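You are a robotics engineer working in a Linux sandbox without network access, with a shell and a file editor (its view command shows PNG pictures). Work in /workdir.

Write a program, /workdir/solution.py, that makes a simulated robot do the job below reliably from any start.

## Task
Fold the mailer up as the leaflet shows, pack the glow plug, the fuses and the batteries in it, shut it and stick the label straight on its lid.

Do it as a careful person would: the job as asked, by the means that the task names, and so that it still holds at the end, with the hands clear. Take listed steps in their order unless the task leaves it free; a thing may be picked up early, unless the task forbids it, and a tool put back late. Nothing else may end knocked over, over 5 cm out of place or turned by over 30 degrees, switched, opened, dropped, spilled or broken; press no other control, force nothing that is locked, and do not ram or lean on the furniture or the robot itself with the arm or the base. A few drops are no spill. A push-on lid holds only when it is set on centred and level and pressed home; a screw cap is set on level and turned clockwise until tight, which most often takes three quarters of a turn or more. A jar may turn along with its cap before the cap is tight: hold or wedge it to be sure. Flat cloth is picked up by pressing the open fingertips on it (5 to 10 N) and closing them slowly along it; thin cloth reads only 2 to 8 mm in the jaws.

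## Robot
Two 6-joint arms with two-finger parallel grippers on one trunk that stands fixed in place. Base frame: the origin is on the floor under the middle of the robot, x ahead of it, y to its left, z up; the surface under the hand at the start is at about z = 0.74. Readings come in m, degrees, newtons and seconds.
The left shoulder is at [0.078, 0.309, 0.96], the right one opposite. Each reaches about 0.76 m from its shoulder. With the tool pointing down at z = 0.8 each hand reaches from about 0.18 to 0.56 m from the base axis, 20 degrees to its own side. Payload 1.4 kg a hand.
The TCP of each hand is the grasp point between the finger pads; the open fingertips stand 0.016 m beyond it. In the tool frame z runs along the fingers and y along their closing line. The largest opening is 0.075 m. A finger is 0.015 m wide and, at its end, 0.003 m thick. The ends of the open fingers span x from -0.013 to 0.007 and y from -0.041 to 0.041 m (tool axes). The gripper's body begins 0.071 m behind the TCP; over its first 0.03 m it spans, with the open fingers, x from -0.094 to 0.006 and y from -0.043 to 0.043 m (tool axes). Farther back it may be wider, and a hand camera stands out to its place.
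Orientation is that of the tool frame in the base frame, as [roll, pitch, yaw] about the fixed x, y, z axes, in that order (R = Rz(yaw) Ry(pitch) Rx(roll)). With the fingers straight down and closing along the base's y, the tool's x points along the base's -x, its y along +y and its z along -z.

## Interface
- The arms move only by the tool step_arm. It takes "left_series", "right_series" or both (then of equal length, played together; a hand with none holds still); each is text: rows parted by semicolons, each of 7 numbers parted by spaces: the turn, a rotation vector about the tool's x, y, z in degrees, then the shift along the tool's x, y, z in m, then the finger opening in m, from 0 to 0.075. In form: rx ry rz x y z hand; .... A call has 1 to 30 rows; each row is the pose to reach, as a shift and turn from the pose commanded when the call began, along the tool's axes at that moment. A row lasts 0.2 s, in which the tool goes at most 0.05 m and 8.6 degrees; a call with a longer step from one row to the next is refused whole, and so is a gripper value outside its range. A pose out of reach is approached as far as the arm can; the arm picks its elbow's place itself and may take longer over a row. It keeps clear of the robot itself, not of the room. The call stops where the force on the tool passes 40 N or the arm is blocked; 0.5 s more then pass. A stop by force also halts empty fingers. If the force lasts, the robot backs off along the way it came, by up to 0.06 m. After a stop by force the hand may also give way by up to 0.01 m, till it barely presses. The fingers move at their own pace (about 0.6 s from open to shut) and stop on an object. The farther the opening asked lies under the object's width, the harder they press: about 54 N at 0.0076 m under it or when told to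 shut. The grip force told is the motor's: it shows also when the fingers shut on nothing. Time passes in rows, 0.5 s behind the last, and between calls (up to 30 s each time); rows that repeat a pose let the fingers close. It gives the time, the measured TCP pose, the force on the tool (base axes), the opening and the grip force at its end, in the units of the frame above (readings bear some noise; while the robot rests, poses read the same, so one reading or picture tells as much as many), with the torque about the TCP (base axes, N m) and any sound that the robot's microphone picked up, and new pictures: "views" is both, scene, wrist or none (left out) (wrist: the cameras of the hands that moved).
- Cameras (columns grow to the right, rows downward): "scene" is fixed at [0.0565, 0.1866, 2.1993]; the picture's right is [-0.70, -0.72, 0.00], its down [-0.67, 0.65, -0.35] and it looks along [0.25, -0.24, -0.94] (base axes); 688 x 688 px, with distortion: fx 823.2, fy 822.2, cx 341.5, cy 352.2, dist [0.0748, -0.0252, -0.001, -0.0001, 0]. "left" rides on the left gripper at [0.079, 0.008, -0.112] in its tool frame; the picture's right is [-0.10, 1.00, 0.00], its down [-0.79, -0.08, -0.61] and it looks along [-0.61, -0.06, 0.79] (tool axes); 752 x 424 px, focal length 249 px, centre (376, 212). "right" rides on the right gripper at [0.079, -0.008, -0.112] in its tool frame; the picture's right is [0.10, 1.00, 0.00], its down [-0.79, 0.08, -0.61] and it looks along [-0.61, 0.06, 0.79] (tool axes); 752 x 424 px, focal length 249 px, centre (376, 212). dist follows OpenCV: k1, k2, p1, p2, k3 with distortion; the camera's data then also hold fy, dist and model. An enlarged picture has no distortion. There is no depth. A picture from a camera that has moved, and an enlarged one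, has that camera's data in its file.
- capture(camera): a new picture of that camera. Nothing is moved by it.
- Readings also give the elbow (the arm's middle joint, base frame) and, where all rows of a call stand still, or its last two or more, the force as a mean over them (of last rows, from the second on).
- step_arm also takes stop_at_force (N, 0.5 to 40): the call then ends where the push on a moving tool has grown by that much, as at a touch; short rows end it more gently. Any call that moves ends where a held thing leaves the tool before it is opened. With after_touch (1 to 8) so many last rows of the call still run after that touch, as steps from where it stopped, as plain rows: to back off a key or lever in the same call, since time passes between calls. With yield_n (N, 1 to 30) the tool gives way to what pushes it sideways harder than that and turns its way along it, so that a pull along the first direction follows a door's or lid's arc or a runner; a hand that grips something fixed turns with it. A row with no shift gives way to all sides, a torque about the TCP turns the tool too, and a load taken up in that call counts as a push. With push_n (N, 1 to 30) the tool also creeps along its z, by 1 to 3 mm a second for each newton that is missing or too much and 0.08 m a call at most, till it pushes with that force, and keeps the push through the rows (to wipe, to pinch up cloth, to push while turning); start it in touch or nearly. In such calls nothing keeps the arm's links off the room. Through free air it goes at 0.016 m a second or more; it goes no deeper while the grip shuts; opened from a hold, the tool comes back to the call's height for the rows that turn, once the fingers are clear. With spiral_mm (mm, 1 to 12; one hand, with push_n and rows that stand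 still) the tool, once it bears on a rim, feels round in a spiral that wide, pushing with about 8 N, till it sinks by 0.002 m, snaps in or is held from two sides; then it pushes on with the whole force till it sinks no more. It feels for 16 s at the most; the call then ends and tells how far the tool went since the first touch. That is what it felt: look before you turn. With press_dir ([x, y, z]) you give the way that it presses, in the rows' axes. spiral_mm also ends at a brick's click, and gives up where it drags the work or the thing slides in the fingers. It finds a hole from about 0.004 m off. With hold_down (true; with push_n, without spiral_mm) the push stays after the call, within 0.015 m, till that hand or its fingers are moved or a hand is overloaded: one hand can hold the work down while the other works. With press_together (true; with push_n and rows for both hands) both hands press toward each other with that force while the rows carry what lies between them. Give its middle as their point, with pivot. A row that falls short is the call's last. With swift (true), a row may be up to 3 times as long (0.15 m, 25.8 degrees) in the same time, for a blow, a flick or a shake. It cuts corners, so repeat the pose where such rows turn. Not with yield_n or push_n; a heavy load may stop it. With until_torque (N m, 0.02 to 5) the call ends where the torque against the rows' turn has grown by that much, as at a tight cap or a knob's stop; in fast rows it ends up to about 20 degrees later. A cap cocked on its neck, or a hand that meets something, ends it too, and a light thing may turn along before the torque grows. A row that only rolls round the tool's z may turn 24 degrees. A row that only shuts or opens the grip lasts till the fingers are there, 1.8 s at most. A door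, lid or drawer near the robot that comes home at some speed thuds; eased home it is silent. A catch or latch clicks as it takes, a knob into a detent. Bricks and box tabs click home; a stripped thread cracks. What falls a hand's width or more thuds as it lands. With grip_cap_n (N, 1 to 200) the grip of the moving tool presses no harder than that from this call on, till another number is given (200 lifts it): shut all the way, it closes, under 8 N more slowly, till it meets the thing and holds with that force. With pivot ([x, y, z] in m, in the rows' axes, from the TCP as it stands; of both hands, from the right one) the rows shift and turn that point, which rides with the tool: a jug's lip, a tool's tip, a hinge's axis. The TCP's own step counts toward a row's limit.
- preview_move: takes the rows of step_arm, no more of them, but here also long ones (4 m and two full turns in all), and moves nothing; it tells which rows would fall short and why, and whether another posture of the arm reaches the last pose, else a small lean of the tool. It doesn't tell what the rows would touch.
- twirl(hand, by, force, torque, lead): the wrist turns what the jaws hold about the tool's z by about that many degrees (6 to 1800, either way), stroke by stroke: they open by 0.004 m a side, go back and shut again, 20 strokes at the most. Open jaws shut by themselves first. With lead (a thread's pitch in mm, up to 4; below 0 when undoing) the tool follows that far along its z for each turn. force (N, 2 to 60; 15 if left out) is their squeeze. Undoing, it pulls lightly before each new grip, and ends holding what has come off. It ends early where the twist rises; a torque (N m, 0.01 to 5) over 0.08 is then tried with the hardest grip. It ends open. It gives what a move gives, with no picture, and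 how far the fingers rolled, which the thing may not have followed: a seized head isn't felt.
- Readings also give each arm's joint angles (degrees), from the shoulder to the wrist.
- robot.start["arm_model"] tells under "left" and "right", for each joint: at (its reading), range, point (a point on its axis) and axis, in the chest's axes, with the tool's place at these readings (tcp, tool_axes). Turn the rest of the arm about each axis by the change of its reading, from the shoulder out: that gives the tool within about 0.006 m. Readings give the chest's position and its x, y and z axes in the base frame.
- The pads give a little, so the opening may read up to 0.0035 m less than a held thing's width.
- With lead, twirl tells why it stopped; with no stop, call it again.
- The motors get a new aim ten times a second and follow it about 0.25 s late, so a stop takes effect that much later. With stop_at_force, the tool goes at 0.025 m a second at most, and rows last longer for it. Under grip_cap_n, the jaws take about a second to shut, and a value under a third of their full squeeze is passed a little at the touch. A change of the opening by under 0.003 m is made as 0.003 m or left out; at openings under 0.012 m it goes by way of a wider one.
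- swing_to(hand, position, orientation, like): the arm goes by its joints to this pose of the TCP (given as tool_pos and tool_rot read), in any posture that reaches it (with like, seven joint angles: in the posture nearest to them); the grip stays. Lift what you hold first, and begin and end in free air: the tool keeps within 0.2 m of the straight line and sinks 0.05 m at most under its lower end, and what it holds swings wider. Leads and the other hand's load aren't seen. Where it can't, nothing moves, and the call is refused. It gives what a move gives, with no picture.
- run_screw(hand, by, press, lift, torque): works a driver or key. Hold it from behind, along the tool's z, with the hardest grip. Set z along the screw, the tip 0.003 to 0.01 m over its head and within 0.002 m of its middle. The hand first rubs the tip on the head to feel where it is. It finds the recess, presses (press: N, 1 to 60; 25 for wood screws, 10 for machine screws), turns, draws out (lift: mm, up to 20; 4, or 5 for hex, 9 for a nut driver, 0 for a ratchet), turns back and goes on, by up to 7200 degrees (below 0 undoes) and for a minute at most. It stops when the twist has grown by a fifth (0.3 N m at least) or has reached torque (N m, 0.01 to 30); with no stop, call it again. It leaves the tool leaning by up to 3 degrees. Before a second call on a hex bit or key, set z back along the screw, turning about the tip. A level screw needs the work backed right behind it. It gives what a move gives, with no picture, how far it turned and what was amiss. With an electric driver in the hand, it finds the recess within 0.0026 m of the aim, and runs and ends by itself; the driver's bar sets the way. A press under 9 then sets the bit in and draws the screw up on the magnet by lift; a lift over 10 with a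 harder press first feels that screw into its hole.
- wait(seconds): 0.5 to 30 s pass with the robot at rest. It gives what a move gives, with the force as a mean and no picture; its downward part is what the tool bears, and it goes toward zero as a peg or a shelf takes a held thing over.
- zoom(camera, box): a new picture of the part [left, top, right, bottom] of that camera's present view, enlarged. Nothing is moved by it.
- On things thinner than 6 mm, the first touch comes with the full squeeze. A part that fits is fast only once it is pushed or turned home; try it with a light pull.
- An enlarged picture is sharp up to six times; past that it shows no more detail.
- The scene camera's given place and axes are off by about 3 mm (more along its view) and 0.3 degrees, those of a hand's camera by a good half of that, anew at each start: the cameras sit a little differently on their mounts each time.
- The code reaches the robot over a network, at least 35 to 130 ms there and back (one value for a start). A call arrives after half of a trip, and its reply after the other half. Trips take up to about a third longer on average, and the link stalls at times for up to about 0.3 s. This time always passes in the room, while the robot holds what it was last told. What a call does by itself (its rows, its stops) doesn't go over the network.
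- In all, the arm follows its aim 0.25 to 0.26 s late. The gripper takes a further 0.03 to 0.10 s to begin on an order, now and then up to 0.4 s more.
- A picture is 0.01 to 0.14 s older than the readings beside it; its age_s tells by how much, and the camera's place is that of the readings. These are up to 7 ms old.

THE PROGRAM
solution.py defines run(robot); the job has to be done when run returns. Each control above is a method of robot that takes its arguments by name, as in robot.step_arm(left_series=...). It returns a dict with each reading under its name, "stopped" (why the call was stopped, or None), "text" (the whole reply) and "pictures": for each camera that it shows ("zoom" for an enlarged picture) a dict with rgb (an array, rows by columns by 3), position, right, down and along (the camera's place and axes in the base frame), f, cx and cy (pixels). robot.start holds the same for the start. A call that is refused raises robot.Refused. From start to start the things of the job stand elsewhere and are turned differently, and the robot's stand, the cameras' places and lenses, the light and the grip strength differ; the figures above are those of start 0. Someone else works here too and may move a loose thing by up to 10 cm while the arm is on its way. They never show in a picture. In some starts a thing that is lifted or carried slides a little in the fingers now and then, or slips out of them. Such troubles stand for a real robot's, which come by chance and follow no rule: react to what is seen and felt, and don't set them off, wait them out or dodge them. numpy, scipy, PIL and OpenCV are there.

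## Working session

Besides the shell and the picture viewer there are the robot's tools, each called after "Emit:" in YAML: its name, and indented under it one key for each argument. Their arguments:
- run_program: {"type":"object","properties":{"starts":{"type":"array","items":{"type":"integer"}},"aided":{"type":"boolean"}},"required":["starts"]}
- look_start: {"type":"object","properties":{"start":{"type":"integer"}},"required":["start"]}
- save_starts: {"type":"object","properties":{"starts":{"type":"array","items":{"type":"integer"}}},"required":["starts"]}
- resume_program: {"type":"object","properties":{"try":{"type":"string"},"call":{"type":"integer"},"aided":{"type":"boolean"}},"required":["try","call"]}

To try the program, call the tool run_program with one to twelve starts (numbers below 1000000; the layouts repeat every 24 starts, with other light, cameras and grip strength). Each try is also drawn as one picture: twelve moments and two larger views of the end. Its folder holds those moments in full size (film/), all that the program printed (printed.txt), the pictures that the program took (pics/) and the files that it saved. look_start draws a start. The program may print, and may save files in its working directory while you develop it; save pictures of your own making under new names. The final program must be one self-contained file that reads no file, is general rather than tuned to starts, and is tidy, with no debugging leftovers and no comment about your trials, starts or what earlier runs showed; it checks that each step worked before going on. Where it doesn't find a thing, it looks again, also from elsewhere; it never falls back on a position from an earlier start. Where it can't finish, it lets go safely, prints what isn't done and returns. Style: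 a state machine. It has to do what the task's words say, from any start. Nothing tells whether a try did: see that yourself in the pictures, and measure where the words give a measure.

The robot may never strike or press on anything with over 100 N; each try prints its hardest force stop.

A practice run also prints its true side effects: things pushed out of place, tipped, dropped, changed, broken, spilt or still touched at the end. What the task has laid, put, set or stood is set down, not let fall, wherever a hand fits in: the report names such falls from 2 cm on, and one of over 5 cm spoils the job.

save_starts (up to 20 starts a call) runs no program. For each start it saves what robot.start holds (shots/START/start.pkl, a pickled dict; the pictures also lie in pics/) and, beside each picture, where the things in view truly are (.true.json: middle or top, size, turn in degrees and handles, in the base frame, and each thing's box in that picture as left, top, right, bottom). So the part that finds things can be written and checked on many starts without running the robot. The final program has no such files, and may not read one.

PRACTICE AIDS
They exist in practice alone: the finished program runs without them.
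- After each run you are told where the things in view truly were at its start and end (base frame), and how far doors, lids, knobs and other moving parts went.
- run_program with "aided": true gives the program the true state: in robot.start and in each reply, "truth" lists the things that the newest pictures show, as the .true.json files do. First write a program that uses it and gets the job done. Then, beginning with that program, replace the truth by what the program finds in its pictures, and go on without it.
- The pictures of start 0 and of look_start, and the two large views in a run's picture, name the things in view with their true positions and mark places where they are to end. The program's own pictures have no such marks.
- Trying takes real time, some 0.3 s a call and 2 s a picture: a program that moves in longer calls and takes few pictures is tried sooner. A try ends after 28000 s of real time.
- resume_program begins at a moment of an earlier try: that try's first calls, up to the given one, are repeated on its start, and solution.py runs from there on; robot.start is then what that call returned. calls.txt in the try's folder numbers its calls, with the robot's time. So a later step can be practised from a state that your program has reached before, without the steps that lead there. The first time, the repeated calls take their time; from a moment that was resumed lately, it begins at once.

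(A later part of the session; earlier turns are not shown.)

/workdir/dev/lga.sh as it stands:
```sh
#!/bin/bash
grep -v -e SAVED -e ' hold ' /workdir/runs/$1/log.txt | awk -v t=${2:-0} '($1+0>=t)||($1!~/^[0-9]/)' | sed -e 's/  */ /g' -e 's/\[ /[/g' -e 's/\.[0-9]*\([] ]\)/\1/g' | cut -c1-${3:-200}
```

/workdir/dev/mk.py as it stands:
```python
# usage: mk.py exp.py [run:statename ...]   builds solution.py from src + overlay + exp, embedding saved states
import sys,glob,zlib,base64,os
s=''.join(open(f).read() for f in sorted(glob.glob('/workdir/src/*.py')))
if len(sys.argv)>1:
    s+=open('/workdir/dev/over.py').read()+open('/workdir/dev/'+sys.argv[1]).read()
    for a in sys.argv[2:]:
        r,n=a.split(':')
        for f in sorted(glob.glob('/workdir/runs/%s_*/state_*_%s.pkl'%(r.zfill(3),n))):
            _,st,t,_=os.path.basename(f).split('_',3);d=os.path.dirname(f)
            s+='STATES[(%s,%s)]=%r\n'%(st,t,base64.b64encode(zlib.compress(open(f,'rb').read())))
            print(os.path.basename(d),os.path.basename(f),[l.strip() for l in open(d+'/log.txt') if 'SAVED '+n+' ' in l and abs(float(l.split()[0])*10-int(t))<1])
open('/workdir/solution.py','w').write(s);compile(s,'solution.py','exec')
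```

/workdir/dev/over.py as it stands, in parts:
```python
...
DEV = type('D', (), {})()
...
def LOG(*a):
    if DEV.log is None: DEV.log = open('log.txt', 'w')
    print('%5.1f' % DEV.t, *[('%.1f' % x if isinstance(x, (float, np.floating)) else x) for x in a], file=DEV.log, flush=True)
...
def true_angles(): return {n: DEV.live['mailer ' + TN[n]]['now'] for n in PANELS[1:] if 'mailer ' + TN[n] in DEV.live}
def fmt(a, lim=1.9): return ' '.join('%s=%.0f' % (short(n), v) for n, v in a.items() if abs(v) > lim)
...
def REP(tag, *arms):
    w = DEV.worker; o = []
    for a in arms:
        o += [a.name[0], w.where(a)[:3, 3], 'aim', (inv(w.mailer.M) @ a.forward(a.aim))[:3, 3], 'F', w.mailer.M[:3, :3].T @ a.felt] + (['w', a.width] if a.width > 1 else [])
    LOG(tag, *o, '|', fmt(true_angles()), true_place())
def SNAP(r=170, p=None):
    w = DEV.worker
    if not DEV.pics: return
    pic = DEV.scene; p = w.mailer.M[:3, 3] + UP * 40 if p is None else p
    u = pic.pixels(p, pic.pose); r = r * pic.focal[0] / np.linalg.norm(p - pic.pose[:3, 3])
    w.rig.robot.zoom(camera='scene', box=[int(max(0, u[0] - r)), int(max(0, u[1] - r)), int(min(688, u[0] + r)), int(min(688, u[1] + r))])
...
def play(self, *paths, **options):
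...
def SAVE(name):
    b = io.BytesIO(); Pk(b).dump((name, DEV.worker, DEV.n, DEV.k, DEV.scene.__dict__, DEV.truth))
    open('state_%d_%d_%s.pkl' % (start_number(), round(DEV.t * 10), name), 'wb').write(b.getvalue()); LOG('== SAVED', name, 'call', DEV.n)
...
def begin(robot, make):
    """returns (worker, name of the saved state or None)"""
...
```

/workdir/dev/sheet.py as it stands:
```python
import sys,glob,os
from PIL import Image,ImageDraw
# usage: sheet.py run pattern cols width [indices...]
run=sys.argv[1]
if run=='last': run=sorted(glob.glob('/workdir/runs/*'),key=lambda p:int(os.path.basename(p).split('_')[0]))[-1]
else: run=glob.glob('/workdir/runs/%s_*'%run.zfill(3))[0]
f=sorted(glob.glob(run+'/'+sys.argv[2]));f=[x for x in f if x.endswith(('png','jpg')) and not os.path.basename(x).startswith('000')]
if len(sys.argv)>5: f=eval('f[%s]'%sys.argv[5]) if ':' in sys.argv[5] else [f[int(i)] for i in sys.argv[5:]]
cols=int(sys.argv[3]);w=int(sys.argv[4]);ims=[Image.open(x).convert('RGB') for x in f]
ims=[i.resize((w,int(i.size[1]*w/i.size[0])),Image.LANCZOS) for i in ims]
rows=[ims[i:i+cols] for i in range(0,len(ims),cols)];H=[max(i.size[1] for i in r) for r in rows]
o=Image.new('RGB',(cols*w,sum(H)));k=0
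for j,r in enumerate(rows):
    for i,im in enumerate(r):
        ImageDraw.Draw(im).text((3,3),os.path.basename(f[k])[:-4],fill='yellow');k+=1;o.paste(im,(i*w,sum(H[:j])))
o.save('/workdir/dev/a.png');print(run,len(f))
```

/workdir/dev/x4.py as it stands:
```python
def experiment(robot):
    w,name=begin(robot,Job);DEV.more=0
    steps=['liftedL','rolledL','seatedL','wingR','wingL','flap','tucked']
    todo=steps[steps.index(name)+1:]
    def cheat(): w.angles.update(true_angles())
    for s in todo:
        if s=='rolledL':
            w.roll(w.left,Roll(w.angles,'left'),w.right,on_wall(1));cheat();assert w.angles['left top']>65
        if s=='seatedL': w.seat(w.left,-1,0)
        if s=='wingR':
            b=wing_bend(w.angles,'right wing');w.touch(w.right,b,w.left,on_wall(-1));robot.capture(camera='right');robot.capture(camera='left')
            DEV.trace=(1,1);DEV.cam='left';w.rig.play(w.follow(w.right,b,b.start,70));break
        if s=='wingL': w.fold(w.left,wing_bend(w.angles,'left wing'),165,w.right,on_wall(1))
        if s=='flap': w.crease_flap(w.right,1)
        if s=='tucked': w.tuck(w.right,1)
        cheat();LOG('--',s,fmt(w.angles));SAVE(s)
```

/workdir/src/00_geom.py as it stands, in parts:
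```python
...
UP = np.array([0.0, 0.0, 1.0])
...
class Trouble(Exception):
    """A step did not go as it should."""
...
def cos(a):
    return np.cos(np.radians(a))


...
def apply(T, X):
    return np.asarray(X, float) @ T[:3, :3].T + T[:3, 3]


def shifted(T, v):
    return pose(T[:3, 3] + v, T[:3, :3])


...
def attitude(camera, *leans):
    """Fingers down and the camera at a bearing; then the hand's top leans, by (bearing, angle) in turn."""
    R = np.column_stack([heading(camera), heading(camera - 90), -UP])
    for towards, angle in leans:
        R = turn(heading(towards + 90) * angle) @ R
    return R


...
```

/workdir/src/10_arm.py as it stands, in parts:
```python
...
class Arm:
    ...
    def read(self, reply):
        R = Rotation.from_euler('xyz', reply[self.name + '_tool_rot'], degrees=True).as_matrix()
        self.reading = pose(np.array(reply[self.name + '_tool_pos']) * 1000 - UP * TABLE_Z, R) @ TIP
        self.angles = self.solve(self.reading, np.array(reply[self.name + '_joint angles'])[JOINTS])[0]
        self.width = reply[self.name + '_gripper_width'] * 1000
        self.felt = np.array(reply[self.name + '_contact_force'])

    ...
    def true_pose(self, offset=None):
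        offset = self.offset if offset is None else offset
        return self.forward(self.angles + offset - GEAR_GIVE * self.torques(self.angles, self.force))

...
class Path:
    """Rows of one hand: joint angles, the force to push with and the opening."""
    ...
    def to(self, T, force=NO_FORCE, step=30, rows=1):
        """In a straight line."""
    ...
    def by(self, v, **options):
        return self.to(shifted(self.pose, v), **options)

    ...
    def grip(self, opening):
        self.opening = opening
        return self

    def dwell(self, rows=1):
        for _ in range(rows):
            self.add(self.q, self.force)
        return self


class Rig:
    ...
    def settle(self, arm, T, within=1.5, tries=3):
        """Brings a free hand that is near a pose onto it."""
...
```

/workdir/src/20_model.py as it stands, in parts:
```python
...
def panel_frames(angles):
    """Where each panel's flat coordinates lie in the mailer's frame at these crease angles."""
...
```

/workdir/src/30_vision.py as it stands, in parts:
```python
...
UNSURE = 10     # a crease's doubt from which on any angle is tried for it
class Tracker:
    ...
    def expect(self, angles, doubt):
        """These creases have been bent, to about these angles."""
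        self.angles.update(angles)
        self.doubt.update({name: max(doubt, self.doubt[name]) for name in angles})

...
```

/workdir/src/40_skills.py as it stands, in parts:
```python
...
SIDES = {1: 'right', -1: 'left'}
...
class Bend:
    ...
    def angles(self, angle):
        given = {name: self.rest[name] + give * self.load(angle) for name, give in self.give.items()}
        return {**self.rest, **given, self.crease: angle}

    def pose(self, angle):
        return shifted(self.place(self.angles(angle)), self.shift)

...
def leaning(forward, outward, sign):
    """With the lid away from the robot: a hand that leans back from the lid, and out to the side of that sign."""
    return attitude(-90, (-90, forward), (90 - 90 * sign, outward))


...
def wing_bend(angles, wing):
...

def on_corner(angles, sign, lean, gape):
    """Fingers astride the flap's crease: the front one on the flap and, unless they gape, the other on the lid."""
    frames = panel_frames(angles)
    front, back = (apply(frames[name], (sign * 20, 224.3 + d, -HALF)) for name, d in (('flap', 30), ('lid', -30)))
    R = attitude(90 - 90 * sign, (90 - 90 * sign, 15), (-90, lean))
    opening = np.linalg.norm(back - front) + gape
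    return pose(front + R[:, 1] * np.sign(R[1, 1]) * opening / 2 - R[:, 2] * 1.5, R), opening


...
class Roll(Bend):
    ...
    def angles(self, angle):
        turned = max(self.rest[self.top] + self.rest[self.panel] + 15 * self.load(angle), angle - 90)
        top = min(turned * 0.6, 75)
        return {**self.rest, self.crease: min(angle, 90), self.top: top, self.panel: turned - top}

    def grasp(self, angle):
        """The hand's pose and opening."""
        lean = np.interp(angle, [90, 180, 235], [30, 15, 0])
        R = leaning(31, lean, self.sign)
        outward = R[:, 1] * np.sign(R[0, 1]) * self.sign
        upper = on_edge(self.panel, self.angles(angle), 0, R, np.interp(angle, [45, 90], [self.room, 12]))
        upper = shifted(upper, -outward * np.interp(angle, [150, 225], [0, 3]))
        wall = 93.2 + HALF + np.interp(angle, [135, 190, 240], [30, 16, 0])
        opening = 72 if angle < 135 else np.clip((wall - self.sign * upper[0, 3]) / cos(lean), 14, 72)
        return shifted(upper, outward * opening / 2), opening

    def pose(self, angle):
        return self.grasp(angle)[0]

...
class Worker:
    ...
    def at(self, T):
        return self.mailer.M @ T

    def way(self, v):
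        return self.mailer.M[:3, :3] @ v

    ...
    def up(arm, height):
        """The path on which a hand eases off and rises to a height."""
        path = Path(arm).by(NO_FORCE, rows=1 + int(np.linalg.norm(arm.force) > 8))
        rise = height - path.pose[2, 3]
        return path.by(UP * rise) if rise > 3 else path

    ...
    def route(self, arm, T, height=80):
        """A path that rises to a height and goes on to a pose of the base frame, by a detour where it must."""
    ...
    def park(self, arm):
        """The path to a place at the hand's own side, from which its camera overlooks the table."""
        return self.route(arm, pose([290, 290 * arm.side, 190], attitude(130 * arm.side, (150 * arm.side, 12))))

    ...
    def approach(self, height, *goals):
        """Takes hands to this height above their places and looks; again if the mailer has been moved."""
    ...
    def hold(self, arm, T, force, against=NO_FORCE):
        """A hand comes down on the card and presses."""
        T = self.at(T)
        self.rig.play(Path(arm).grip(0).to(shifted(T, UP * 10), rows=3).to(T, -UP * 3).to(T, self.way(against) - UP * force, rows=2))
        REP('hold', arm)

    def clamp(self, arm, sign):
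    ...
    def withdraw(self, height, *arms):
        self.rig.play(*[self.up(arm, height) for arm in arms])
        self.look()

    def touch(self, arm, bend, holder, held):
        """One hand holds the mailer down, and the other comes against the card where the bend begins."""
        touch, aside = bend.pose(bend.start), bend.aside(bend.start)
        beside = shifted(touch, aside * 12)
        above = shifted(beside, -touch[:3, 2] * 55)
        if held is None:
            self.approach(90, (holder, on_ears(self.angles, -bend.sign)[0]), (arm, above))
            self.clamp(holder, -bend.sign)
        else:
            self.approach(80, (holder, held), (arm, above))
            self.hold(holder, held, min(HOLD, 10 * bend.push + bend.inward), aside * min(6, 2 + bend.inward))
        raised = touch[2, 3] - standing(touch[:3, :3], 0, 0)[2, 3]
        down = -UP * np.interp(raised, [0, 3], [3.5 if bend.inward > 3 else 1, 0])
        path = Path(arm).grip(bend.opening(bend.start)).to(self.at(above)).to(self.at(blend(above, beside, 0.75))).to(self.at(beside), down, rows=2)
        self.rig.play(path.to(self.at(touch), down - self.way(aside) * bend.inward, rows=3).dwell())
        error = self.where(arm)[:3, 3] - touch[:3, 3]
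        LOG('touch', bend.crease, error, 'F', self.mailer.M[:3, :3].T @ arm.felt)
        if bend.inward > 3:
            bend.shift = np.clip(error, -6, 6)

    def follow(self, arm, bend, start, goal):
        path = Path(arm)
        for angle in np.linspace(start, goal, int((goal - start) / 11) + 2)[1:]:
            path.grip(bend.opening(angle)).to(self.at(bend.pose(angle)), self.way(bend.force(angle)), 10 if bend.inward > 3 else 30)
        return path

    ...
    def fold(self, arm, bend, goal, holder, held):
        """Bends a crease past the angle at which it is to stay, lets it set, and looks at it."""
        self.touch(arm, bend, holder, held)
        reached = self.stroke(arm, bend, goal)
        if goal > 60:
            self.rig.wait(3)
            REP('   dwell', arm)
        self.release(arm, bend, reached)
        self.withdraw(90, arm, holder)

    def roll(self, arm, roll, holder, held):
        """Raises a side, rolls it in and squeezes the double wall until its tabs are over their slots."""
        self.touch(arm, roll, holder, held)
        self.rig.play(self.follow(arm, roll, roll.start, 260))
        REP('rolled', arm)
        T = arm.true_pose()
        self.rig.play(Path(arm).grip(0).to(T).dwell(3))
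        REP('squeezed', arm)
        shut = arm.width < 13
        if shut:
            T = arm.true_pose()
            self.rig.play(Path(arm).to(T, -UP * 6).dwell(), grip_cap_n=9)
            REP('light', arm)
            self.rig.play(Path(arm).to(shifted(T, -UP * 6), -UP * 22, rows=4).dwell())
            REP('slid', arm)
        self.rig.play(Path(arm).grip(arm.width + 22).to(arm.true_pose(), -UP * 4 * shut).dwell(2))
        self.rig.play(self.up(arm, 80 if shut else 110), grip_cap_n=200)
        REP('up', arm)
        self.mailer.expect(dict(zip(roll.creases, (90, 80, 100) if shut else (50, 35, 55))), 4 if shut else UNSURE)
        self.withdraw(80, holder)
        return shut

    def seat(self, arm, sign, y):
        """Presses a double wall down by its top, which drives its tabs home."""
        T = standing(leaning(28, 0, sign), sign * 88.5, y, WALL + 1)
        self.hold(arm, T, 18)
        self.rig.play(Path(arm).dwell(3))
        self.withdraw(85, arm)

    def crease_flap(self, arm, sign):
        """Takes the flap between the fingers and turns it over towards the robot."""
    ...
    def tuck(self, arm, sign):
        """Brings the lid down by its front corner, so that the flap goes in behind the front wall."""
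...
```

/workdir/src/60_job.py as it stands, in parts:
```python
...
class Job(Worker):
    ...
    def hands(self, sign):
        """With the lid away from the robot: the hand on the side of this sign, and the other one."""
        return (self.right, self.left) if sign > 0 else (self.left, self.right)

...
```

View /workdir/dev/a.png

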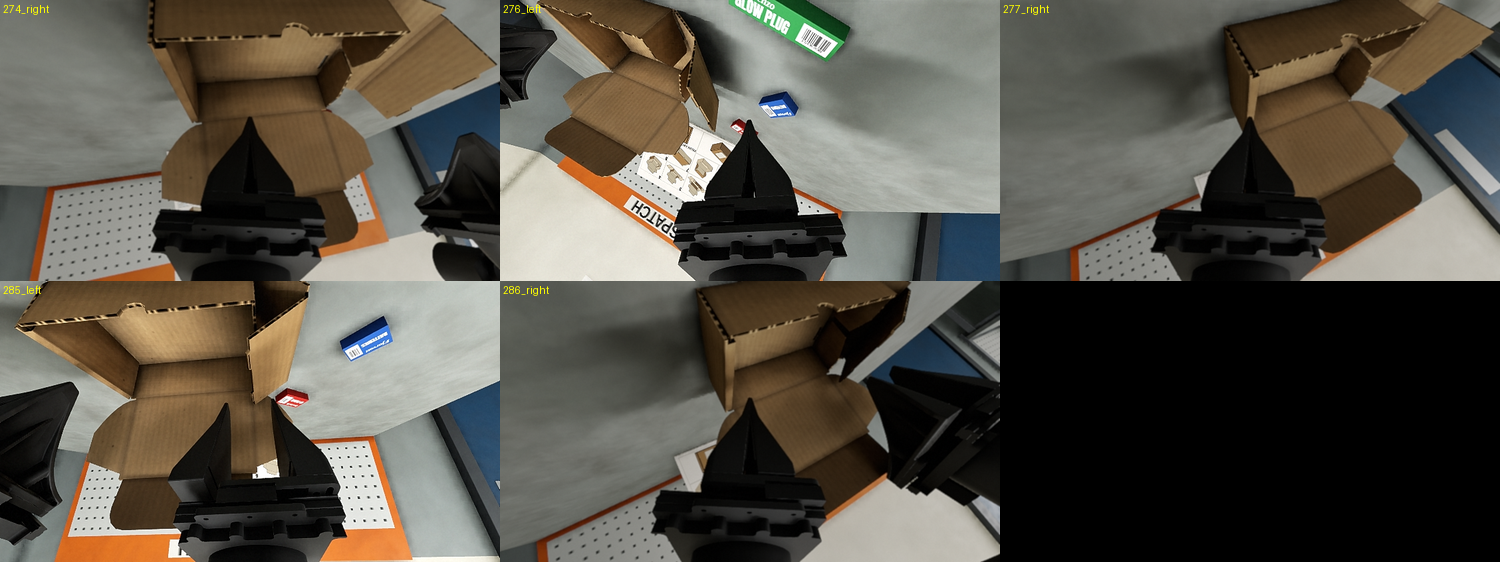

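```bash
cd /workdir; grep -h -E '   r[0-9]|rolled|squeez|touch|resumed' runs/032*/log.txt | sed -e 's/  */ /g' -e 's/\.[0-9]*\([] ]\)/\1/g' | cut -c1-190 | tail -22; grep -h -E 'dwell|stroke|lifted' runs/028*/log.txt | tail -5 | cut -c1-200; diff <(sed -n '/^class Roll/,/^# ---/p' runs/033*/solution.py) <(sed -n '/^class Roll/,/^# ---/p' src/40_skills.py)
```

```text
272 resumed (44, 2721) lifted
294 touch right outer [-2 -4 -1] F [ 1 -0 2]
295 r2 r [149 -3 76] aim [152 -0 76] F [ 1 -0 -2] w 72 | RF=88 RB=86 Rou=67 Rto=28 Rin=8 LF=94 LB=86 @420,-5,-91 t0
296 r4 r [114 -4 77] aim [115 -0 79] F [ 1 -2 1] w 72 | RF=89 RB=89 Rou=89 Rto=31 Rin=9 LF=94 LB=86 @420,-5,-91 t0
297 r6 r [97 -2 76] aim [97 -0 76] F [ 2 -0 -0] w 72 | RF=90 RB=90 Rou=90 Rto=44 Rin=14 LF=95 LB=86 @420,-5,-91 t0
298 r8 r [98 -2 77] aim [98 -0 78] F [ 1 -0 -1] w 72 | RF=90 RB=90 Rou=90 Rto=46 Rin=14 LF=95 LB=86 @420,-5,-91 t0
300 r10 r [90 -2 74] aim [91 -0 76] F [ 4 -3 1] w 65 | RF=90 RB=90 Rou=90 Rto=55 Rin=16 LF=95 LB=86 @420,-5,-91 t0
301 r12 r [86 -2 60] aim [84 -0 63] F [ 2 -2 2] w 66 | RF=90 RB=90 Rou=90 Rto=79 Rin=16 LF=95 LB=86 @420,-5,-91 t0
302 r14 r [80 -3 46] aim [80 -0 50] F [ 1 -3 1] w 63 | fr=89 RF=90 RB=90 Rou=90 Rto=98 Rin=16 LF=95 LB=86 @420,-5,-91 t0
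303 r16 r [79 -2 36] aim [78 -0 38] F [ 1 -1 1] w 52 | fr=89 RF=90 RB=90 Rou=90 Rto=99 Rin=32 LF=95 LB=86 @420,-5,-91 t0
304 r18 r [81 -1 29 ] aim [79 -0 28] F [ 1 -2 2] w 36 | fr=89 RF=90 RB=90 Rou=90 Rto=99 Rin=50 LF=95 LB=87 @420,-5,-91 t0
307 r20 r [88 0 24] aim [84 0 21] F [ 1 -1 4] w 20 | fr=89 RF=90 RB=89 Rou=89 Rto=79 Rin=90 LF=99 LB=90 @421,-3,-91 t0
308 r21 r [87 1 24] aim [88 0 20 ] F [-0 1 1] w 12 | fr=89 RF=90 RB=90 Rou=90 Rto=69 Rin=107 LF=102 LB=91 @421,1,-91 t0
310 squeezed r [87 1 24] aim [88 0 20 ] F [-0 1 2] w 8 | RF=90 RB=90 Rou=90 Rto=73 Rin=107 LF=104 LB=82 @422,3,-91 t0
314 == SAVED squeezed call 207
249.1    stroke 20/17 off 16 push 2.5 out 0.0 r [166.5  -2.1  71. ] aim [181.8  -5.9  76.4] F [-0.3 -0.5 -1.3] | fr=67 ba=58 RF=87 RB=85 Rto=12 Rin=3 LF=90 LB=82 @415,-3,-91 t0
264.3    stroke 70/70 off 1 push 1.7 out 0.0 r [ 98.6  -0.4 100.8] aim [ 99.6  -0.  101.2] F [ 2.6 -3.5  0. ] | fr=67 ba=58 RF=87 RB=85 Rou=61 Rto=46 Rin=15 LF=90 LB=82 @416,-4,-91 t0
267.9    dwell r [ 97.2  -0.  101.5] aim [ 99.6  -0.  101.2] F [ 2.7 -3.9  0.8] | fr=67 ba=58 RF=87 RB=85 Rou=62 Rto=45 Rin=15 LF=90 LB=82 @416,-4,-91 t0
272.1 == SAVED lifted call 179
11c11
<         self.room = min(17, (room_under(self.panel, angles, leaning(28, 37, self.sign)) - 4) / cos(40))
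---
>         self.room = min(12, (room_under(self.panel, angles, leaning(28, 37, self.sign)) - 4) / cos(40))
15c15
<         top = min(turned * 0.65, 90)
---
>         top = min(turned * 0.6, 75)
23c23
<         upper = on_edge(self.panel, self.angles(angle), 0, R, np.interp(angle, [45, 90], [self.room, 17]))
---
>         upper = on_edge(self.panel, self.angles(angle), 0, R, np.interp(angle, [45, 90], [self.room, 12]))
```

```bash
cd /workdir; python3 - <<'E'
f='/workdir/src/40_skills.py';s=open(f).read()
s=s.replace("[90, 180, 235], [30, 15, 0]","[90, 180, 240], [30, 13, -7]").replace("[135, 190, 240], [30, 16, 0]","[135, 190, 245], [30, 16, 4]")
s=s.replace("top = min(turned * 0.6, 75)","top = min(turned * 0.65, 85)")
a=s.index("        self.rig.play(self.follow(arm, roll, roll.start, 260))");b=s.index("        shut = arm.width < 13")
s=s[:a]+'''        self.rig.play(self.follow(arm, roll, roll.start, 250))
        REP('rolled', arm)
        for _ in range(3):
            here = arm.true_pose()[:3, 3]
            inward, outward, upright = (pose(here, self.way(leaning(31, lean, roll.sign))) for lean in (-7, 7, 0))
            path = Path(arm).to(inward).grip(0).dwell(2).to(outward, rows=3)
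            DEV.trace = (3, 3)
            self.rig.play(path.dwell(2), grip_cap_n=25)
            REP('squeezed', arm)
            if arm.width < 15:
                break
            self.rig.play(Path(arm).grip(arm.width + 7).to(inward))
        self.rig.play(Path(arm).to(upright).dwell())
        REP('upright', arm)
'''+s[b:]
open(f,'w').write(s)
E
python3 dev/mk.py x4.py 33:liftedL
```

```text
033_start44 state_44_3520_liftedL.pkl ['352.0 == SAVED liftedL call 231']
```

Emit:
resume_program:
  try: "033_start44"
  call: 231
  aided: true

```text
start 44: the program ran to its end; ended at 374 s after 13 calls; force stops 1, the hardest at 40 N; side effects: order mailer is still touched; order mailer right roll is still touched; picture: runs/037_start44/film.png
truly, at the start (base frame, m): mailer middle [0.43, 0.029, 0.741], turned 169.0 degrees; glow plug middle [0.342, 0.237, 0.749], turned 74.0 degrees; mailer inside top [0.43, 0.025, 0.743], turned 169.0 degrees; fuses middle [0.62, 0.158, 0.748], turned -116.0 degrees; batteries middle [0.474, 0.239, 0.748], turned -46.0 degrees; label middle [0.425, -0.518, 0.815], turned -54.0 degrees; mailer right lid wing middle [0.297, -0.119, 0.741], turned to 0.0 degrees (shut 90.0, open 0.0); mailer right back ear middle [0.302, -0.032, 0.741], turned to 0.0 degrees (shut 90.0, open 0.0); mailer lid middle [0.398, -0.138, 0.741], turned to -0.0 degrees (shut 90.0, open 0.0); mailer back wall middle [0.414, -0.056, 0.741], turned to -0.0 degrees (shut 90.0, open 0.0); mailer tuck flap middle [0.383, -0.217, 0.741], turned to -0.0 degrees (shut 90.0, open 0.0); mailer right front ear middle [0.333, 0.133, 0.741], turned to -0.0 degrees (shut 90.0, open 0.0); mailer right outer wall middle [0.31, 0.052, 0.741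], turned to -0.0 degrees (shut 90.0, open 0.0); mailer right wall top middle [0.278, 0.058, 0.741], turned to -0.0 degrees (shut 90.0, open 0.0); mailer right inner wall middle [0.247, 0.064, 0.741], turned to -0.0 degrees (shut 90.0, open 0.0); mailer left lid wing middle [0.5, -0.158, 0.741], turned to 0.0 degrees (shut 90.0, open 0.0)
truly, at the end (base frame, m): mailer middle [0.427, 0.005, 0.741], turned -90.0 degrees; glow plug middle [0.342, 0.237, 0.749], turned 74.0 degrees; mailer inside top [0.431, 0.005, 0.743], turned -90.0 degrees; fuses middle [0.621, 0.165, 0.748], turned -124.0 degrees; batteries middle [0.473, 0.24, 0.748], turned -48.0 degrees; label middle [0.425, -0.518, 0.815], turned -54.0 degrees; mailer left outer wall middle [0.427, 0.099, 0.771], turned to 89.6 degrees (shut 90.0, open 0.0); mailer left inner wall middle [0.427, 0.092, 0.772], turned to 98.7 degrees (shut 90.0, open 0.0); mailer left front ear middle [0.395, 0.095, 0.77], turned to 89.5 degrees (shut 90.0, open 0.0); mailer right wall top middle [0.428, -0.084, 0.799], turned to 93.1 degrees (shut 90.0, open 0.0); mailer left wall top middle [0.427, 0.096, 0.8], turned to 80.5 degrees (shut 90.0, open 0.0); mailer left back ear middle [0.459, 0.096, 0.77], turned to 89.5 degrees (shut 90.0, open 0.0); mailer right front ear middle [0.396, -0.085, 0.77], turned to 89.8 degrees (shut 90.0, open 0.0); mailer right outer wall middle [0.428, -0.088, 0.771], turned to 90.3 degrees (shut 90.0, open 0.0); mailer right inner wall middle [0.428, -0.081, 0.771], turned to 86.4 degrees (shut 90.0, open 0.0); mailer right back ear middle [0.46, -0.084, 0.77], turned to 89.8 degrees (shut 90.0, open 0.0)
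truly, parts that move: mailer right lid wing turns from 90 (shut) to 0 (open) degrees: 0 at the start, 0 to 0.1 on the way, 0.1 at the end; mailer right back ear turns from 90 (shut) to 0 (open) degrees: 0 at the start, 0 to 91 on the way, 89.8 at the end; mailer lid turns from 90 (shut) to 0 (open) degrees: -0 at the start, -0 to 1.7 on the way, 1.7 at the end; mailer back wall turns from 90 (shut) to 0 (open) degrees: -0 at the start, -0 to 87.8 on the way, 87.8 at the end; mailer tuck flap turns from 90 (shut) to 0 (open) degrees: -0 at the start, -0 to -0 on the way, -0 at the end; mailer right front ear turns from 90 (shut) to 0 (open) degrees: -0 at the start, -0 to 91 on the way, 89.8 at the end; mailer right outer wall turns from 90 (shut) to 0 (open) degrees: -0 at the start, -0 to 90.5 on the way, 90.3 at the end; mailer right wall top turns from 90 (shut) to 0 (open) degrees: -0 at the start, -0 to 93.1 on the way, 93.1 at the end
on the tool passed its limit at 40 N (the readings are from after the stop); the commanded pose is now the measured one
```

```bash
cd /workdir; dev/lga.sh '037*' 0 210 | sed -e 's/RF=9. RB=9. Rou=90 Rto=9. Rin=8./R/'; python3 dev/sheet.py 37 'pics/*png' 3 500 -9:
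```

```text
352 resumed (44, 3520) liftedL
352 !shelf 172 row 3
354 see39 lr ok 627/123 d0,0,0 Lto=18(22) Lin=12(10)
359 touch left outer [3 -5 1] F [-0 1 -0]
364 rolled l [-92 -0 24 ] aim [-84 0 20] F [-1 -3 5] w 28 | R LF=90 LB=90 Lou=90 Lto=99 Lin=59 @427,0,-90 t0
364 !card 3 row 3 l:left front ear 8
366 r3 l [-96 1 26] aim [-92 -0 24 ] F [-3 -0 3] w 16 | R LF=93 LB=93 Lou=90 Lto=71 Lin=101 @428,1,-91 t0
368 r6 l [-103 -1 24] aim [-92 -0 24 ] F [2 2 1] w 9 | R LF=90 LB=90 Lou=90 Lto=65 Lin=115 @427,5,-90 t0
369 r8 l [-103 -1 24] aim [-92 -0 24 ] F [4 2 0] w 9 | R LF=90 LB=90 Lou=90 Lto=65 Lin=115 @427,5,-90 t0
369 squeezed l [-103 -1 24] aim [-92 -0 24 ] F [4 2 0] w 9 | R LF=90 LB=90 Lou=90 Lto=65 Lin=115 @427,5,-90 t0
369 !card 3 row 0 l:left front ear 2
370 upright l [-102 -2 23] aim [-92 -0 24 ] F [-4 -3 3 ] w 9 | R LF=90 LB=90 Lou=90 Lto=70 Lin=110 @427,5,-90 t0
371 light l [-104 -0 25] aim [-102 -2 23] F [3 2 3] w 9 | R LF=90 LB=90 Lou=90 Lto=70 Lin=110 @427,5,-90 t0
373 TEXT heard: click, click
373 slid l [-104 -2 9] aim [-102 -2 17] F [0 -0 19] w 9 | R LF=90 LB=90 Lou=90 Lto=81 Lin=100 @427,5,-90 t0
373 !card 1 row 0 l:left front ear 3
373 STOPPED stopped in row 2 (left hand): the force on the tool passed its limit at 40 N (the readings are from after the stop); the commanded pose is now the measured one
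373 TRACE [('run', 1458), ('experiment', 1467), ('roll', 1122), ('play', 1424), ('play', 325)] <run_path>.Trouble: stopped in row 2 (left hand): the force on the tool passed its limit at 40 N (the readings are 
/workdir/runs/037_start44 3
```

```bash
cd /workdir; python3 - <<'E'
f='/workdir/src/40_skills.py';s=open(f).read()
a=s.index("    def roll(self, arm, roll, holder, held):");b=s.index("    def seat(self")
s=s[:a]+'''    def roll(self, arm, roll, holder, held):
        """Raises a side and rolls it in. Tells whether the double wall came shut."""
        self.touch(arm, roll, holder, held)
        self.rig.play(self.follow(arm, roll, roll.start, 250))
        REP('rolled', arm)
        shut = any(self.squeeze(arm, roll.sign) for _ in range(3))
        if shut:
            self.rig.play(Path(arm).to(arm.true_pose(), -UP * 5).dwell().by(-UP * 2, force=-UP * 21, rows=4).dwell(), grip_cap_n=9)
            REP('slid', arm)
        self.rig.play(Path(arm).to(arm.true_pose(), rows=2).grip(arm.width + 22).dwell(2))
        self.rig.play(self.up(arm, 80 if shut else 110), grip_cap_n=200)
        REP('up', arm)
        self.mailer.expect(dict(zip(roll.creases, (90, 85, 95) if shut else (50, 50, 50))), 4 if shut else UNSURE)
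        self.withdraw(80, holder)
        return shut

    def squeeze(self, arm, sign):
        """Shuts a double wall. The hand rocks outward meanwhile, which lifts the tabs over the base."""
        here = arm.true_pose()[:3, 3]
        inward, outward, upright = (pose(here, self.way(leaning(31, lean, sign))) for lean in (-7, 4, 0))
        self.rig.play(Path(arm).to(inward).grip(0).dwell(2).to(outward, rows=3).dwell().to(upright).dwell(), grip_cap_n=25)
        REP('squeezed', arm)
        if arm.width < 11:
            return True
        self.rig.play(Path(arm).grip(arm.width + 7).to(inward))
        return False

'''+s[b:]
open(f,'w').write(s)
E
python3 dev/mk.py x4.py 33:liftedL
```

```text
033_start44 state_44_3520_liftedL.pkl ['352.0 == SAVED liftedL call 231']
```

Emit:
resume_program:
  try: "033_start44"
  call: 231
  aided: true

```text
start 44: the program ran to its end; ended at 392 s after 28 calls; force stops 1, the hardest at 40 N; side effects: order mailer flap is still touched; picture: runs/038_start44/film.png
truly, at the start (base frame, m): mailer middle [0.43, 0.029, 0.741], turned 169.0 degrees; glow plug middle [0.342, 0.237, 0.749], turned 74.0 degrees; mailer inside top [0.43, 0.025, 0.743], turned 169.0 degrees; fuses middle [0.62, 0.158, 0.748], turned -116.0 degrees; batteries middle [0.474, 0.239, 0.748], turned -46.0 degrees; label middle [0.425, -0.518, 0.815], turned -54.0 degrees; mailer right lid wing middle [0.297, -0.119, 0.741], turned to 0.0 degrees (shut 90.0, open 0.0); mailer right back ear middle [0.302, -0.032, 0.741], turned to 0.0 degrees (shut 90.0, open 0.0); mailer lid middle [0.398, -0.138, 0.741], turned to -0.0 degrees (shut 90.0, open 0.0); mailer back wall middle [0.414, -0.056, 0.741], turned to -0.0 degrees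 (shut 90.0, open 0.0); mailer tuck flap middle [0.383, -0.217, 0.741], turned to -0.0 degrees (shut 90.0, open 0.0); mailer right front ear middle [0.333, 0.133, 0.741], turned to -0.0 degrees (shut 90.0, open 0.0); mailer right outer wall middle [0.31, 0.052, 0.741], turned to -0.0 degrees (shut 90.0, open 0.0); mailer right wall top middle [0.278, 0.058, 0.741], turned to -0.0 degrees (shut 90.0, open 0.0); mailer right inner wall middle [0.247, 0.064, 0.741], turned to -0.0 degrees (shut 90.0, open 0.0); mailer left lid wing middle [0.5, -0.158, 0.741], turned to 0.0 degrees (shut 90.0, open 0.0)
truly, at the end (base frame, m): mailer middle [0.385, 0.066, 0.742], turned -98.0 degrees; glow plug middle [0.342, 0.237, 0.749], turned 74.0 degrees; mailer inside top [0.389, 0.065, 0.743], turned -98.0 degrees; fuses middle [0.621, 0.165, 0.748], turned -124.0 degrees; batteries middle [0.473, 0.24, 0.748], turned -48.0 degrees; label middle [0.425, -0.518, 0.815], turned -54.0 degrees; mailer left front ear middle [0.366, 0.16, 0.77], turned to 89.5 degrees (shut 90.0, open 0.0); mailer left inner wall middle [0.397, 0.152, 0.771], turned to 85.4 degrees (shut 90.0, open 0.0); mailer left outer wall middle [0.398, 0.159, 0.771], turned to 89.6 degrees (shut 90.0, open 0.0); mailer front wall middle [0.329, 0.074, 0.77], turned to 89.0 degrees (shut 90.0, open 0.0); mailer left wall top middle [0.398, 0.155, 0.799], turned to 94.9 degrees (shut 90.0, open 0.0); mailer left back ear middle [0.429, 0.151, 0.769], turned to 89.5 degrees (shut 90.0, open 0.0); mailer right lid wing middle [0.425, -0.044, 0.855], turned to 0.4 degrees (shut 90.0, open 0.0); mailer back wall middle [0.441, 0.058, 0.771], turned to 90.1 degrees (shut 90.0, open 0.0); mailer lid middle [0.44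, 0.058, 0.854], turned to 1.5 degrees (shut 90.0, open 0.0); mailer left lid wing middle [0.455, 0.161, 0.855], turned to -1.0 degrees (shut 90.0, open 0.0)
truly, parts that move: mailer right lid wing turns from 90 (shut) to 0 (open) degrees: 0 at the start, 0 to 7.4 on the way, 0.4 at the end; mailer right back ear turns from 90 (shut) to 0 (open) degrees: 0 at the start, 0 to 90.3 on the way, 90.1 at the end; mailer lid turns from 90 (shut) to 0 (open) degrees: -0 at the start, -0 to 1.8 on the way, 1.5 at the end; mailer back wall turns from 90 (shut) to 0 (open) degrees: -0 at the start, -0 to 90.1 on the way, 90.1 at the end; mailer tuck flap turns from 90 (shut) to 0 (open) degrees: -0 at the start, -0 to -0 on the way, -0 at the end; mailer right front ear turns from 90 (shut) to 0 (open) degrees: -0 at the start, -0 to 90.3 on the way, 89.5 at the end; mailer right outer wall turns from 90 (shut) to 0 (open) degrees: -0 at the start, -0 to 90.5 on the way, 89.5 at the end; mailer right wall top turns from 90 (shut) to 0 (open) degrees: -0 at the start, -0 to 93.9 on the way, 92.8 at the end
on the tool passed its limit at 40 N (the readings are from after the stop); the commanded pose is now the measured one
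```

```bash
cd /workdir; dev/lga.sh '038*' 0 210 | sed -e 's/RF=9. RB=9. Rou=90 Rto=9. Rin=8./R/'; python3 dev/sheet.py 38 'pics/*png' 3 500 -9:
```

```text
352 resumed (44, 3520) liftedL
352 !shelf 172 row 3
354 see39 lr ok 627/119 d0,0,0 Lto=18(22) Lin=12(10)
359 touch left outer [3 -4 1] F [-1 2 1]
364 rolled l [-92 -2 25 ] aim [-84 0 20] F [-4 -3 8] w 28 | R LF=90 LB=90 Lou=90 Lto=99 Lin=59 @427,0,-90 t0
364 !card 4 row 3 l:left front ear 9
367 squeezed l [-98 -2 25] aim [-92 -2 25 ] F [-4 -4 2] w 9 | R LF=90 LB=90 Lou=90 Lto=74 Lin=106 @427,1,-91 t0
369 TEXT heard: click, click
369 slid l [-101 -1 15] aim [-98 -2 23] F [0 0 17] w 9 | R LF=90 LB=90 Lou=90 Lto=81 Lin=99 @427,1,-91 t0
373 up l [-97 5 83] aim [-101 -1 80 ] F [-0 -0 -1] w 31 | R LF=90 LB=90 Lou=90 Lto=81 Lin=98 @427,1,-91 t0
374 see40 lr ok 403/111 d0,-0,-0 fr=90() Rin=86(86) Lto=81(81) Lin=93(98)
374 -- rolledL fr=90 ba=87 fl=14 R LF=90 LB=84 Lou=90 Lto=81 Lin=98
380 see41 lr ok 366/136 d0,-0,-0 Lto=81(94) Lin=98(86)
380 -- seatedL fr=92 ba=87 fl=12 R LF=90 LB=85 Lou=90 Lto=94 Lin=86
383 see42 lr ok 402/150 d0,0,0 LB=85(90)
389 touch right wing [0 -0 -4] F [1 5 0 ]
390 r1 r [118 54 111 ] aim [118 57 114] F [1 5 -1] | fr=89 Rou=90 Rto=93 Rwi=7 LF=90 LB=90 Lou=90 Lto=95 Lin=85 @429,4,-93 t0
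391 STOPPED stopped in row 1 (left hand): the force on the tool passed its limit at 40 N (the readings are from after the stop); the commanded pose is now the measured one
391 TRACE [('run', 1454), ('experiment', 1467), ('play', 1427), ('play', 325)] <run_path>.Trouble: stopped in row 1 (left hand): the force on the tool passed its limit at 40 N (the readings are from after the s
/workdir/runs/038_start44 9
```

View /workdir/dev/a.png

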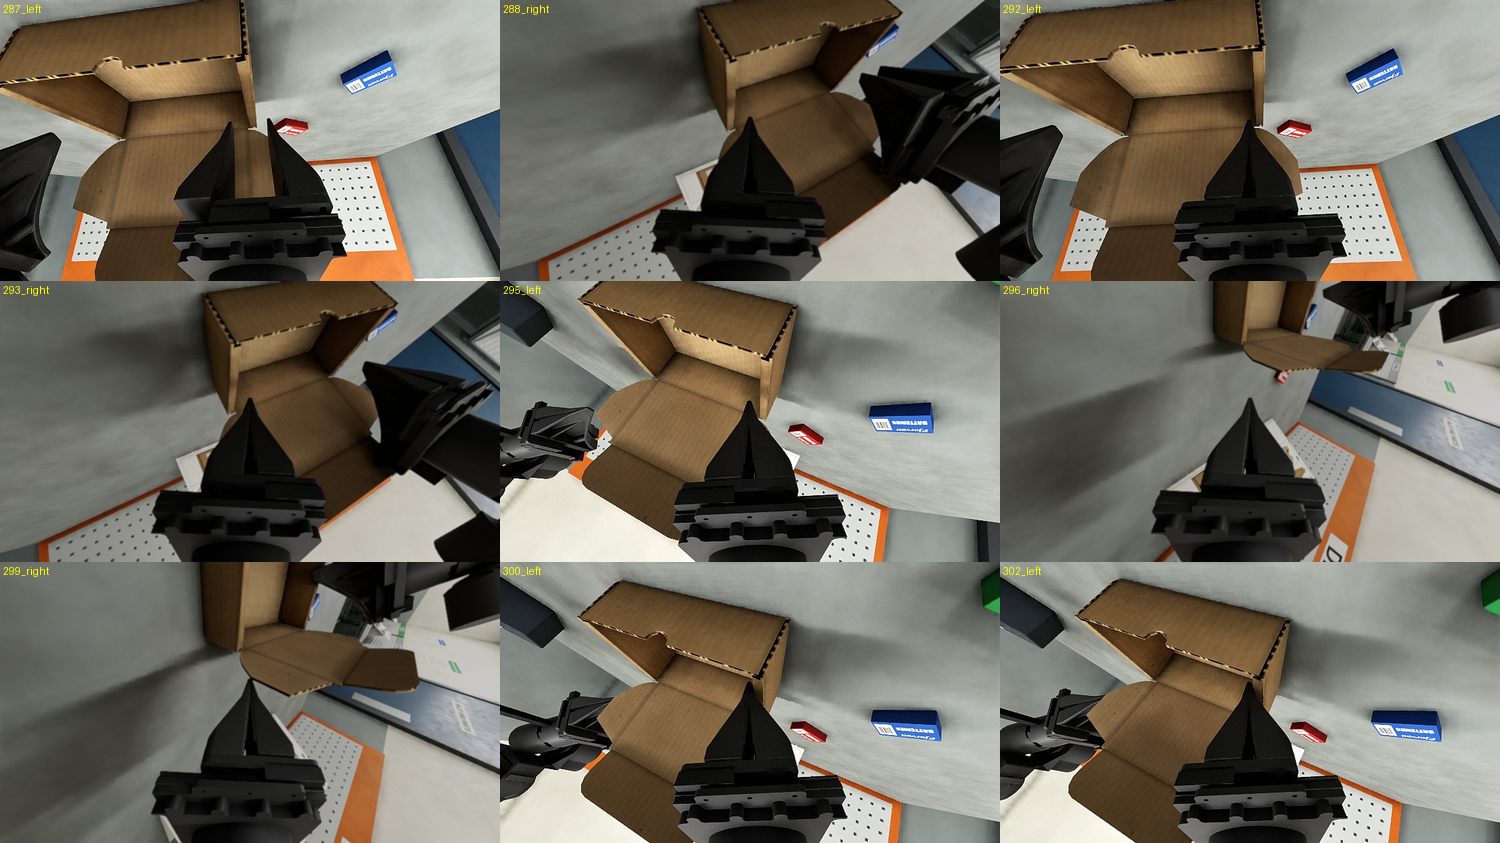

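```bash
cd /workdir; python3 - <<'E'
f='/workdir/src/40_skills.py';s=open(f).read()
s=s.replace('''        self.rig.play(Path(arm).grip(0).to(shifted(T, UP * 10), rows=3).to(T, -UP * 3).to(T, self.way(against) - UP * force, rows=2))
        REP('hold', arm)
''','''        against = self.way(against)
        self.rig.play(Path(arm).grip(0).to(shifted(T, UP * 10), rows=3).to(T, -UP * 3).to(T, (against - UP * force) / 2))
        REP('hold0', arm)
        excess = np.clip(arm.felt[2] - force / 2, -4, 10)
        self.rig.play(Path(arm).to(T, against - UP * (force - excess), rows=2))
        REP('hold1', arm)

    def pinch(self, arm, T):
        """Takes the front wall between the fingers."""
        self.rig.play(Path(arm).grip(30).to(self.at(shifted(T, -T[:3, 2] * 45)), rows=2).to(self.at(T), step=15))
        self.rig.settle(arm, self.at(T), 2.5)
        self.rig.play(Path(arm).grip(0).dwell(3), grip_cap_n=30)
        REP('pinched', arm)
        if arm.width < 1:
            raise Trouble('the front wall was missed')

    def unpinch(self, arm):
        path = Path(arm).to(arm.true_pose(), rows=2).grip(30).dwell(3)
        self.rig.play(path.by(-path.pose[:3, 2] * 55), grip_cap_n=200)
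''')
s=s.replace('''        if held is None:
            self.approach(90, (holder, on_ears''','''        if holder is None:
            self.approach(80, (arm, above))
        elif held is None:
            self.approach(90, (holder, on_ears''')
s=s.replace("        self.withdraw(90, arm, holder)\n","        self.withdraw(90, *filter(None, (arm, holder)))\n")
s=s.replace('''def on_corner(''','''def on_front(angles, camera, x, lean):
    """Fingers astride the front wall."""
    R = attitude(camera, (camera, lean), (-90, 90 - min(angles['front'], 90)))
    return pose(apply(panel_frames(angles)['front'], [x * cos(camera), -88, 0]), R)


def on_corner(''')
open(f,'w').write(s)
E
cat > dev/x4.py <<'E'
def grab(w,arm):
    T=on_front(w.angles,90+90*arm.side,40,25)
    w.approach(90,(arm,T));w.pinch(arm,T);w.rig.play(Path(arm).to(arm.true_pose(),-UP*14,rows=2));REP('grab',arm)
def experiment(robot):
    w,name=begin(robot,Job);DEV.more=0
    steps=['liftedL','rolledL','seatedL','wingR','wingL','flap','tucked']
    todo=steps[steps.index(name)+1:]
    def cheat(): w.angles.update(true_angles())
    for s in todo:
        if s[:4]=='wing':
            sign=1 if s=='wingR' else -1;arm,holder=w.hands(sign);wing=SIDES[sign]+' wing'
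            w.rig.play(w.route(arm,w.at(pose([sign*170,0,170],leaning(0,45,sign)))))
            grab(w,holder);w.fold(arm,wing_bend(w.angles,wing),168,None,None);w.unpinch(holder);cheat();assert w.angles[wing]>60
        if s=='flap': w.rig.play(w.park(w.left));w.crease_flap(w.right,1)
        if s=='tucked': w.tuck(w.right,1)
        SNAP(150,w.at(pose([0,30,80]))[:3,3]);cheat();LOG('--',s,fmt(w.angles));SAVE(s)
E
python3 dev/mk.py x4.py 38:seatedL
```

```text
038_start44 state_44_3802_seatedL.pkl ['380.2 == SAVED seatedL call 249']
```

Emit:
resume_program:
  try: "038_start44"
  call: 249
  aided: true

```text
start 44: the program ran to its end; ended at 415 s after 22 calls; force stops 0; side effects: none; picture: runs/039_start44/film.png
truly, at the start (base frame, m): mailer middle [0.43, 0.029, 0.741], turned 169.0 degrees; glow plug middle [0.342, 0.237, 0.749], turned 74.0 degrees; mailer inside top [0.43, 0.025, 0.743], turned 169.0 degrees; fuses middle [0.62, 0.158, 0.748], turned -116.0 degrees; batteries middle [0.474, 0.239, 0.748], turned -46.0 degrees; label middle [0.425, -0.518, 0.815], turned -54.0 degrees; mailer right lid wing middle [0.297, -0.119, 0.741], turned to 0.0 degrees (shut 90.0, open 0.0); mailer right back ear middle [0.302, -0.032, 0.741], turned to 0.0 degrees (shut 90.0, open 0.0); mailer lid middle [0.398, -0.138, 0.741], turned to -0.0 degrees (shut 90.0, open 0.0); mailer back wall middle [0.414, -0.056, 0.741], turned to -0.0 degrees (shut 90.0, open 0.0); mailer tuck flap middle [0.383, -0.217, 0.741], turned to -0.0 degrees (shut 90.0, open 0.0); mailer right front ear middle [0.333, 0.133, 0.741], turned to -0.0 degrees (shut 90.0, open 0.0); mailer right outer wall middle [0.31, 0.052, 0.741], turned to -0.0 degrees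 (shut 90.0, open 0.0); mailer right wall top middle [0.278, 0.058, 0.741], turned to -0.0 degrees (shut 90.0, open 0.0); mailer right inner wall middle [0.247, 0.064, 0.741], turned to -0.0 degrees (shut 90.0, open 0.0); mailer left lid wing middle [0.5, -0.158, 0.741], turned to 0.0 degrees (shut 90.0, open 0.0)
truly, at the end (base frame, m): mailer middle [0.432, 0.006, 0.741], turned -90.0 degrees; glow plug middle [0.342, 0.237, 0.749], turned 74.0 degrees; mailer inside top [0.436, 0.006, 0.743], turned -90.0 degrees; fuses middle [0.621, 0.165, 0.748], turned -124.0 degrees; batteries middle [0.473, 0.24, 0.748], turned -48.0 degrees; label middle [0.425, -0.518, 0.815], turned -54.0 degrees; mailer left wall top middle [0.431, 0.096, 0.799], turned to 93.5 degrees (shut 90.0, open 0.0); mailer front wall middle [0.375, 0.005, 0.77], turned to 89.5 degrees (shut 90.0, open 0.0); mailer left inner wall middle [0.431, 0.092, 0.771], turned to 85.8 degrees (shut 90.0, open 0.0); mailer left outer wall middle [0.431, 0.099, 0.771], turned to 89.5 degrees (shut 90.0, open 0.0); mailer right lid wing middle [0.482, -0.097, 0.855], turned to 11.9 degrees (shut 90.0, open 0.0); mailer left lid wing middle [0.486, 0.109, 0.855], turned to -1.0 degrees (shut 90.0, open 0.0); mailer lid middle [0.486, 0.006, 0.854], turned to 1.8 degrees (shut 90.0, open 0.0); mailer right wall top middle [0.432, -0.085, 0.799], turned to 92.8 degrees (shut 90.0, open 0.0); mailer back wall middle [0.488, 0.006, 0.771], turned to 90.1 degrees (shut 90.0, open 0.0); mailer tuck flap middle [0.477, 0.006, 0.934], turned to 14.5 degrees (shut 90.0, open 0.0)
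truly, parts that move: mailer right lid wing turns from 90 (shut) to 0 (open) degrees: 0 at the start, 0 to 11.9 on the way, 11.9 at the end; mailer right back ear turns from 90 (shut) to 0 (open) degrees: 0 at the start, 0 to 90.3 on the way, 89.5 at the end; mailer lid turns from 90 (shut) to 0 (open) degrees: -0 at the start, -0 to 3.2 on the way, 1.8 at the end; mailer back wall turns from 90 (shut) to 0 (open) degrees: -0 at the start, -0 to 90.1 on the way, 90.1 at the end; mailer tuck flap turns from 90 (shut) to 0 (open) degrees: -0 at the start, -0 to 14.5 on the way, 14.5 at the end; mailer right front ear turns from 90 (shut) to 0 (open) degrees: -0 at the start, -0 to 90.3 on the way, 89.5 at the end; mailer right outer wall turns from 90 (shut) to 0 (open) degrees: -0 at the start, -0 to 90.5 on the way, 89.5 at the end; mailer right wall top turns from 90 (shut) to 0 (open) degrees: -0 at the start, -0 to 93.9 on the way, 92.8 at the end
                                                                                       ^^^^^^^^^^^^^^^^^
AssertionError
```

```bash
cd /workdir; cat > dev/lgb.sh <<'E'
#!/bin/bash
/workdir/dev/lga.sh "$1*" ${2:-0} ${3:-230} | sed -E -e 's/ (RF|RB|LF|LB|Rou|Lou|Rto|Lto|Rin|Lin)=[89][0-9]//g'
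E
chmod +x dev/lgb.sh; dev/lgb.sh 039; python3 dev/sheet.py 39 'pics/*zoom*png' 4 380
```

```text
380 resumed (44, 3802) seatedL
386 see42 lr ok 416/114 d0,1,0 li=3(2) fl=16()(90)
392 pinched l [-39 -56 31] aim [-40 -55 32] F [-1 -1 0] w 2 | fr=89 ba=89 @431,6,-90 t0
393 grab l [-38 -55 31] aim [-39 -56 31] F [-1 -0 16] w 2 | fr=89 ba=89 @432,6,-90 t0
395 see43 lr ok 294/111 d0,0,0(86)(90)(94)
398 touch right wing [1 1 -4] F [0 5 -0]
400 stroke 77/60 off 14 push 2 out 0 r [98 9 109] aim [106 26 112] F [-0 3 -1] | fr=90 Rwi=12 @432,6,-90 t1
401 stroke 103/100 off 4 push 1 out -1 r [77 19 115] aim [80 23 115] F [0 1 1] | fr=90 li=3 Rwi=12 @432,6,-90 t1
402 stroke 126/125 off 7 push 0 out -1 r [67 36 120] aim [63 32 117] F [1 -2 1] | fr=90 li=3 fl=14 Rwi=12 @432,6,-90 t1
402 !card -1 row 3 r:right wing 4
404 stroke 168/168 off 3 push 0 out -0 r [50 55 114] aim [47 55 115] F [1 -2 1] | fr=90 fl=14 Rwi=12 @432,6,-90 t1
407 dwell r [50 56 114] aim [47 55 115] F [1 -2 1] | fr=90 fl=14 Rwi=12 @432,6,-90 t1
407 !card -0 row 0 r:right wing 9
411 see44 lr ok 303/83 d0,0,0 li=-0() fl=20()(93)(86) Rwi=15(12)(90)(94)
414 TRACE [('run', 1479), ('experiment', 1493)] AssertionErrorTraceback (most recent call last):
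    fh = fp.fileno()
         ^^^^^^^^^
AttributeError: '_idat' object has no attribute 'fileno'

During handling of the above exception, another exception occurred:

Traceback (most recent call last):
  File "/workdir/dev/sheet.py", line 16, in <module>
    o.save('/workdir/dev/a.png');print(run,len(f))
    ~~~~~~^^^^^^^^^^^^^^^^^^^^^^
ValueError: cannot write empty image
```

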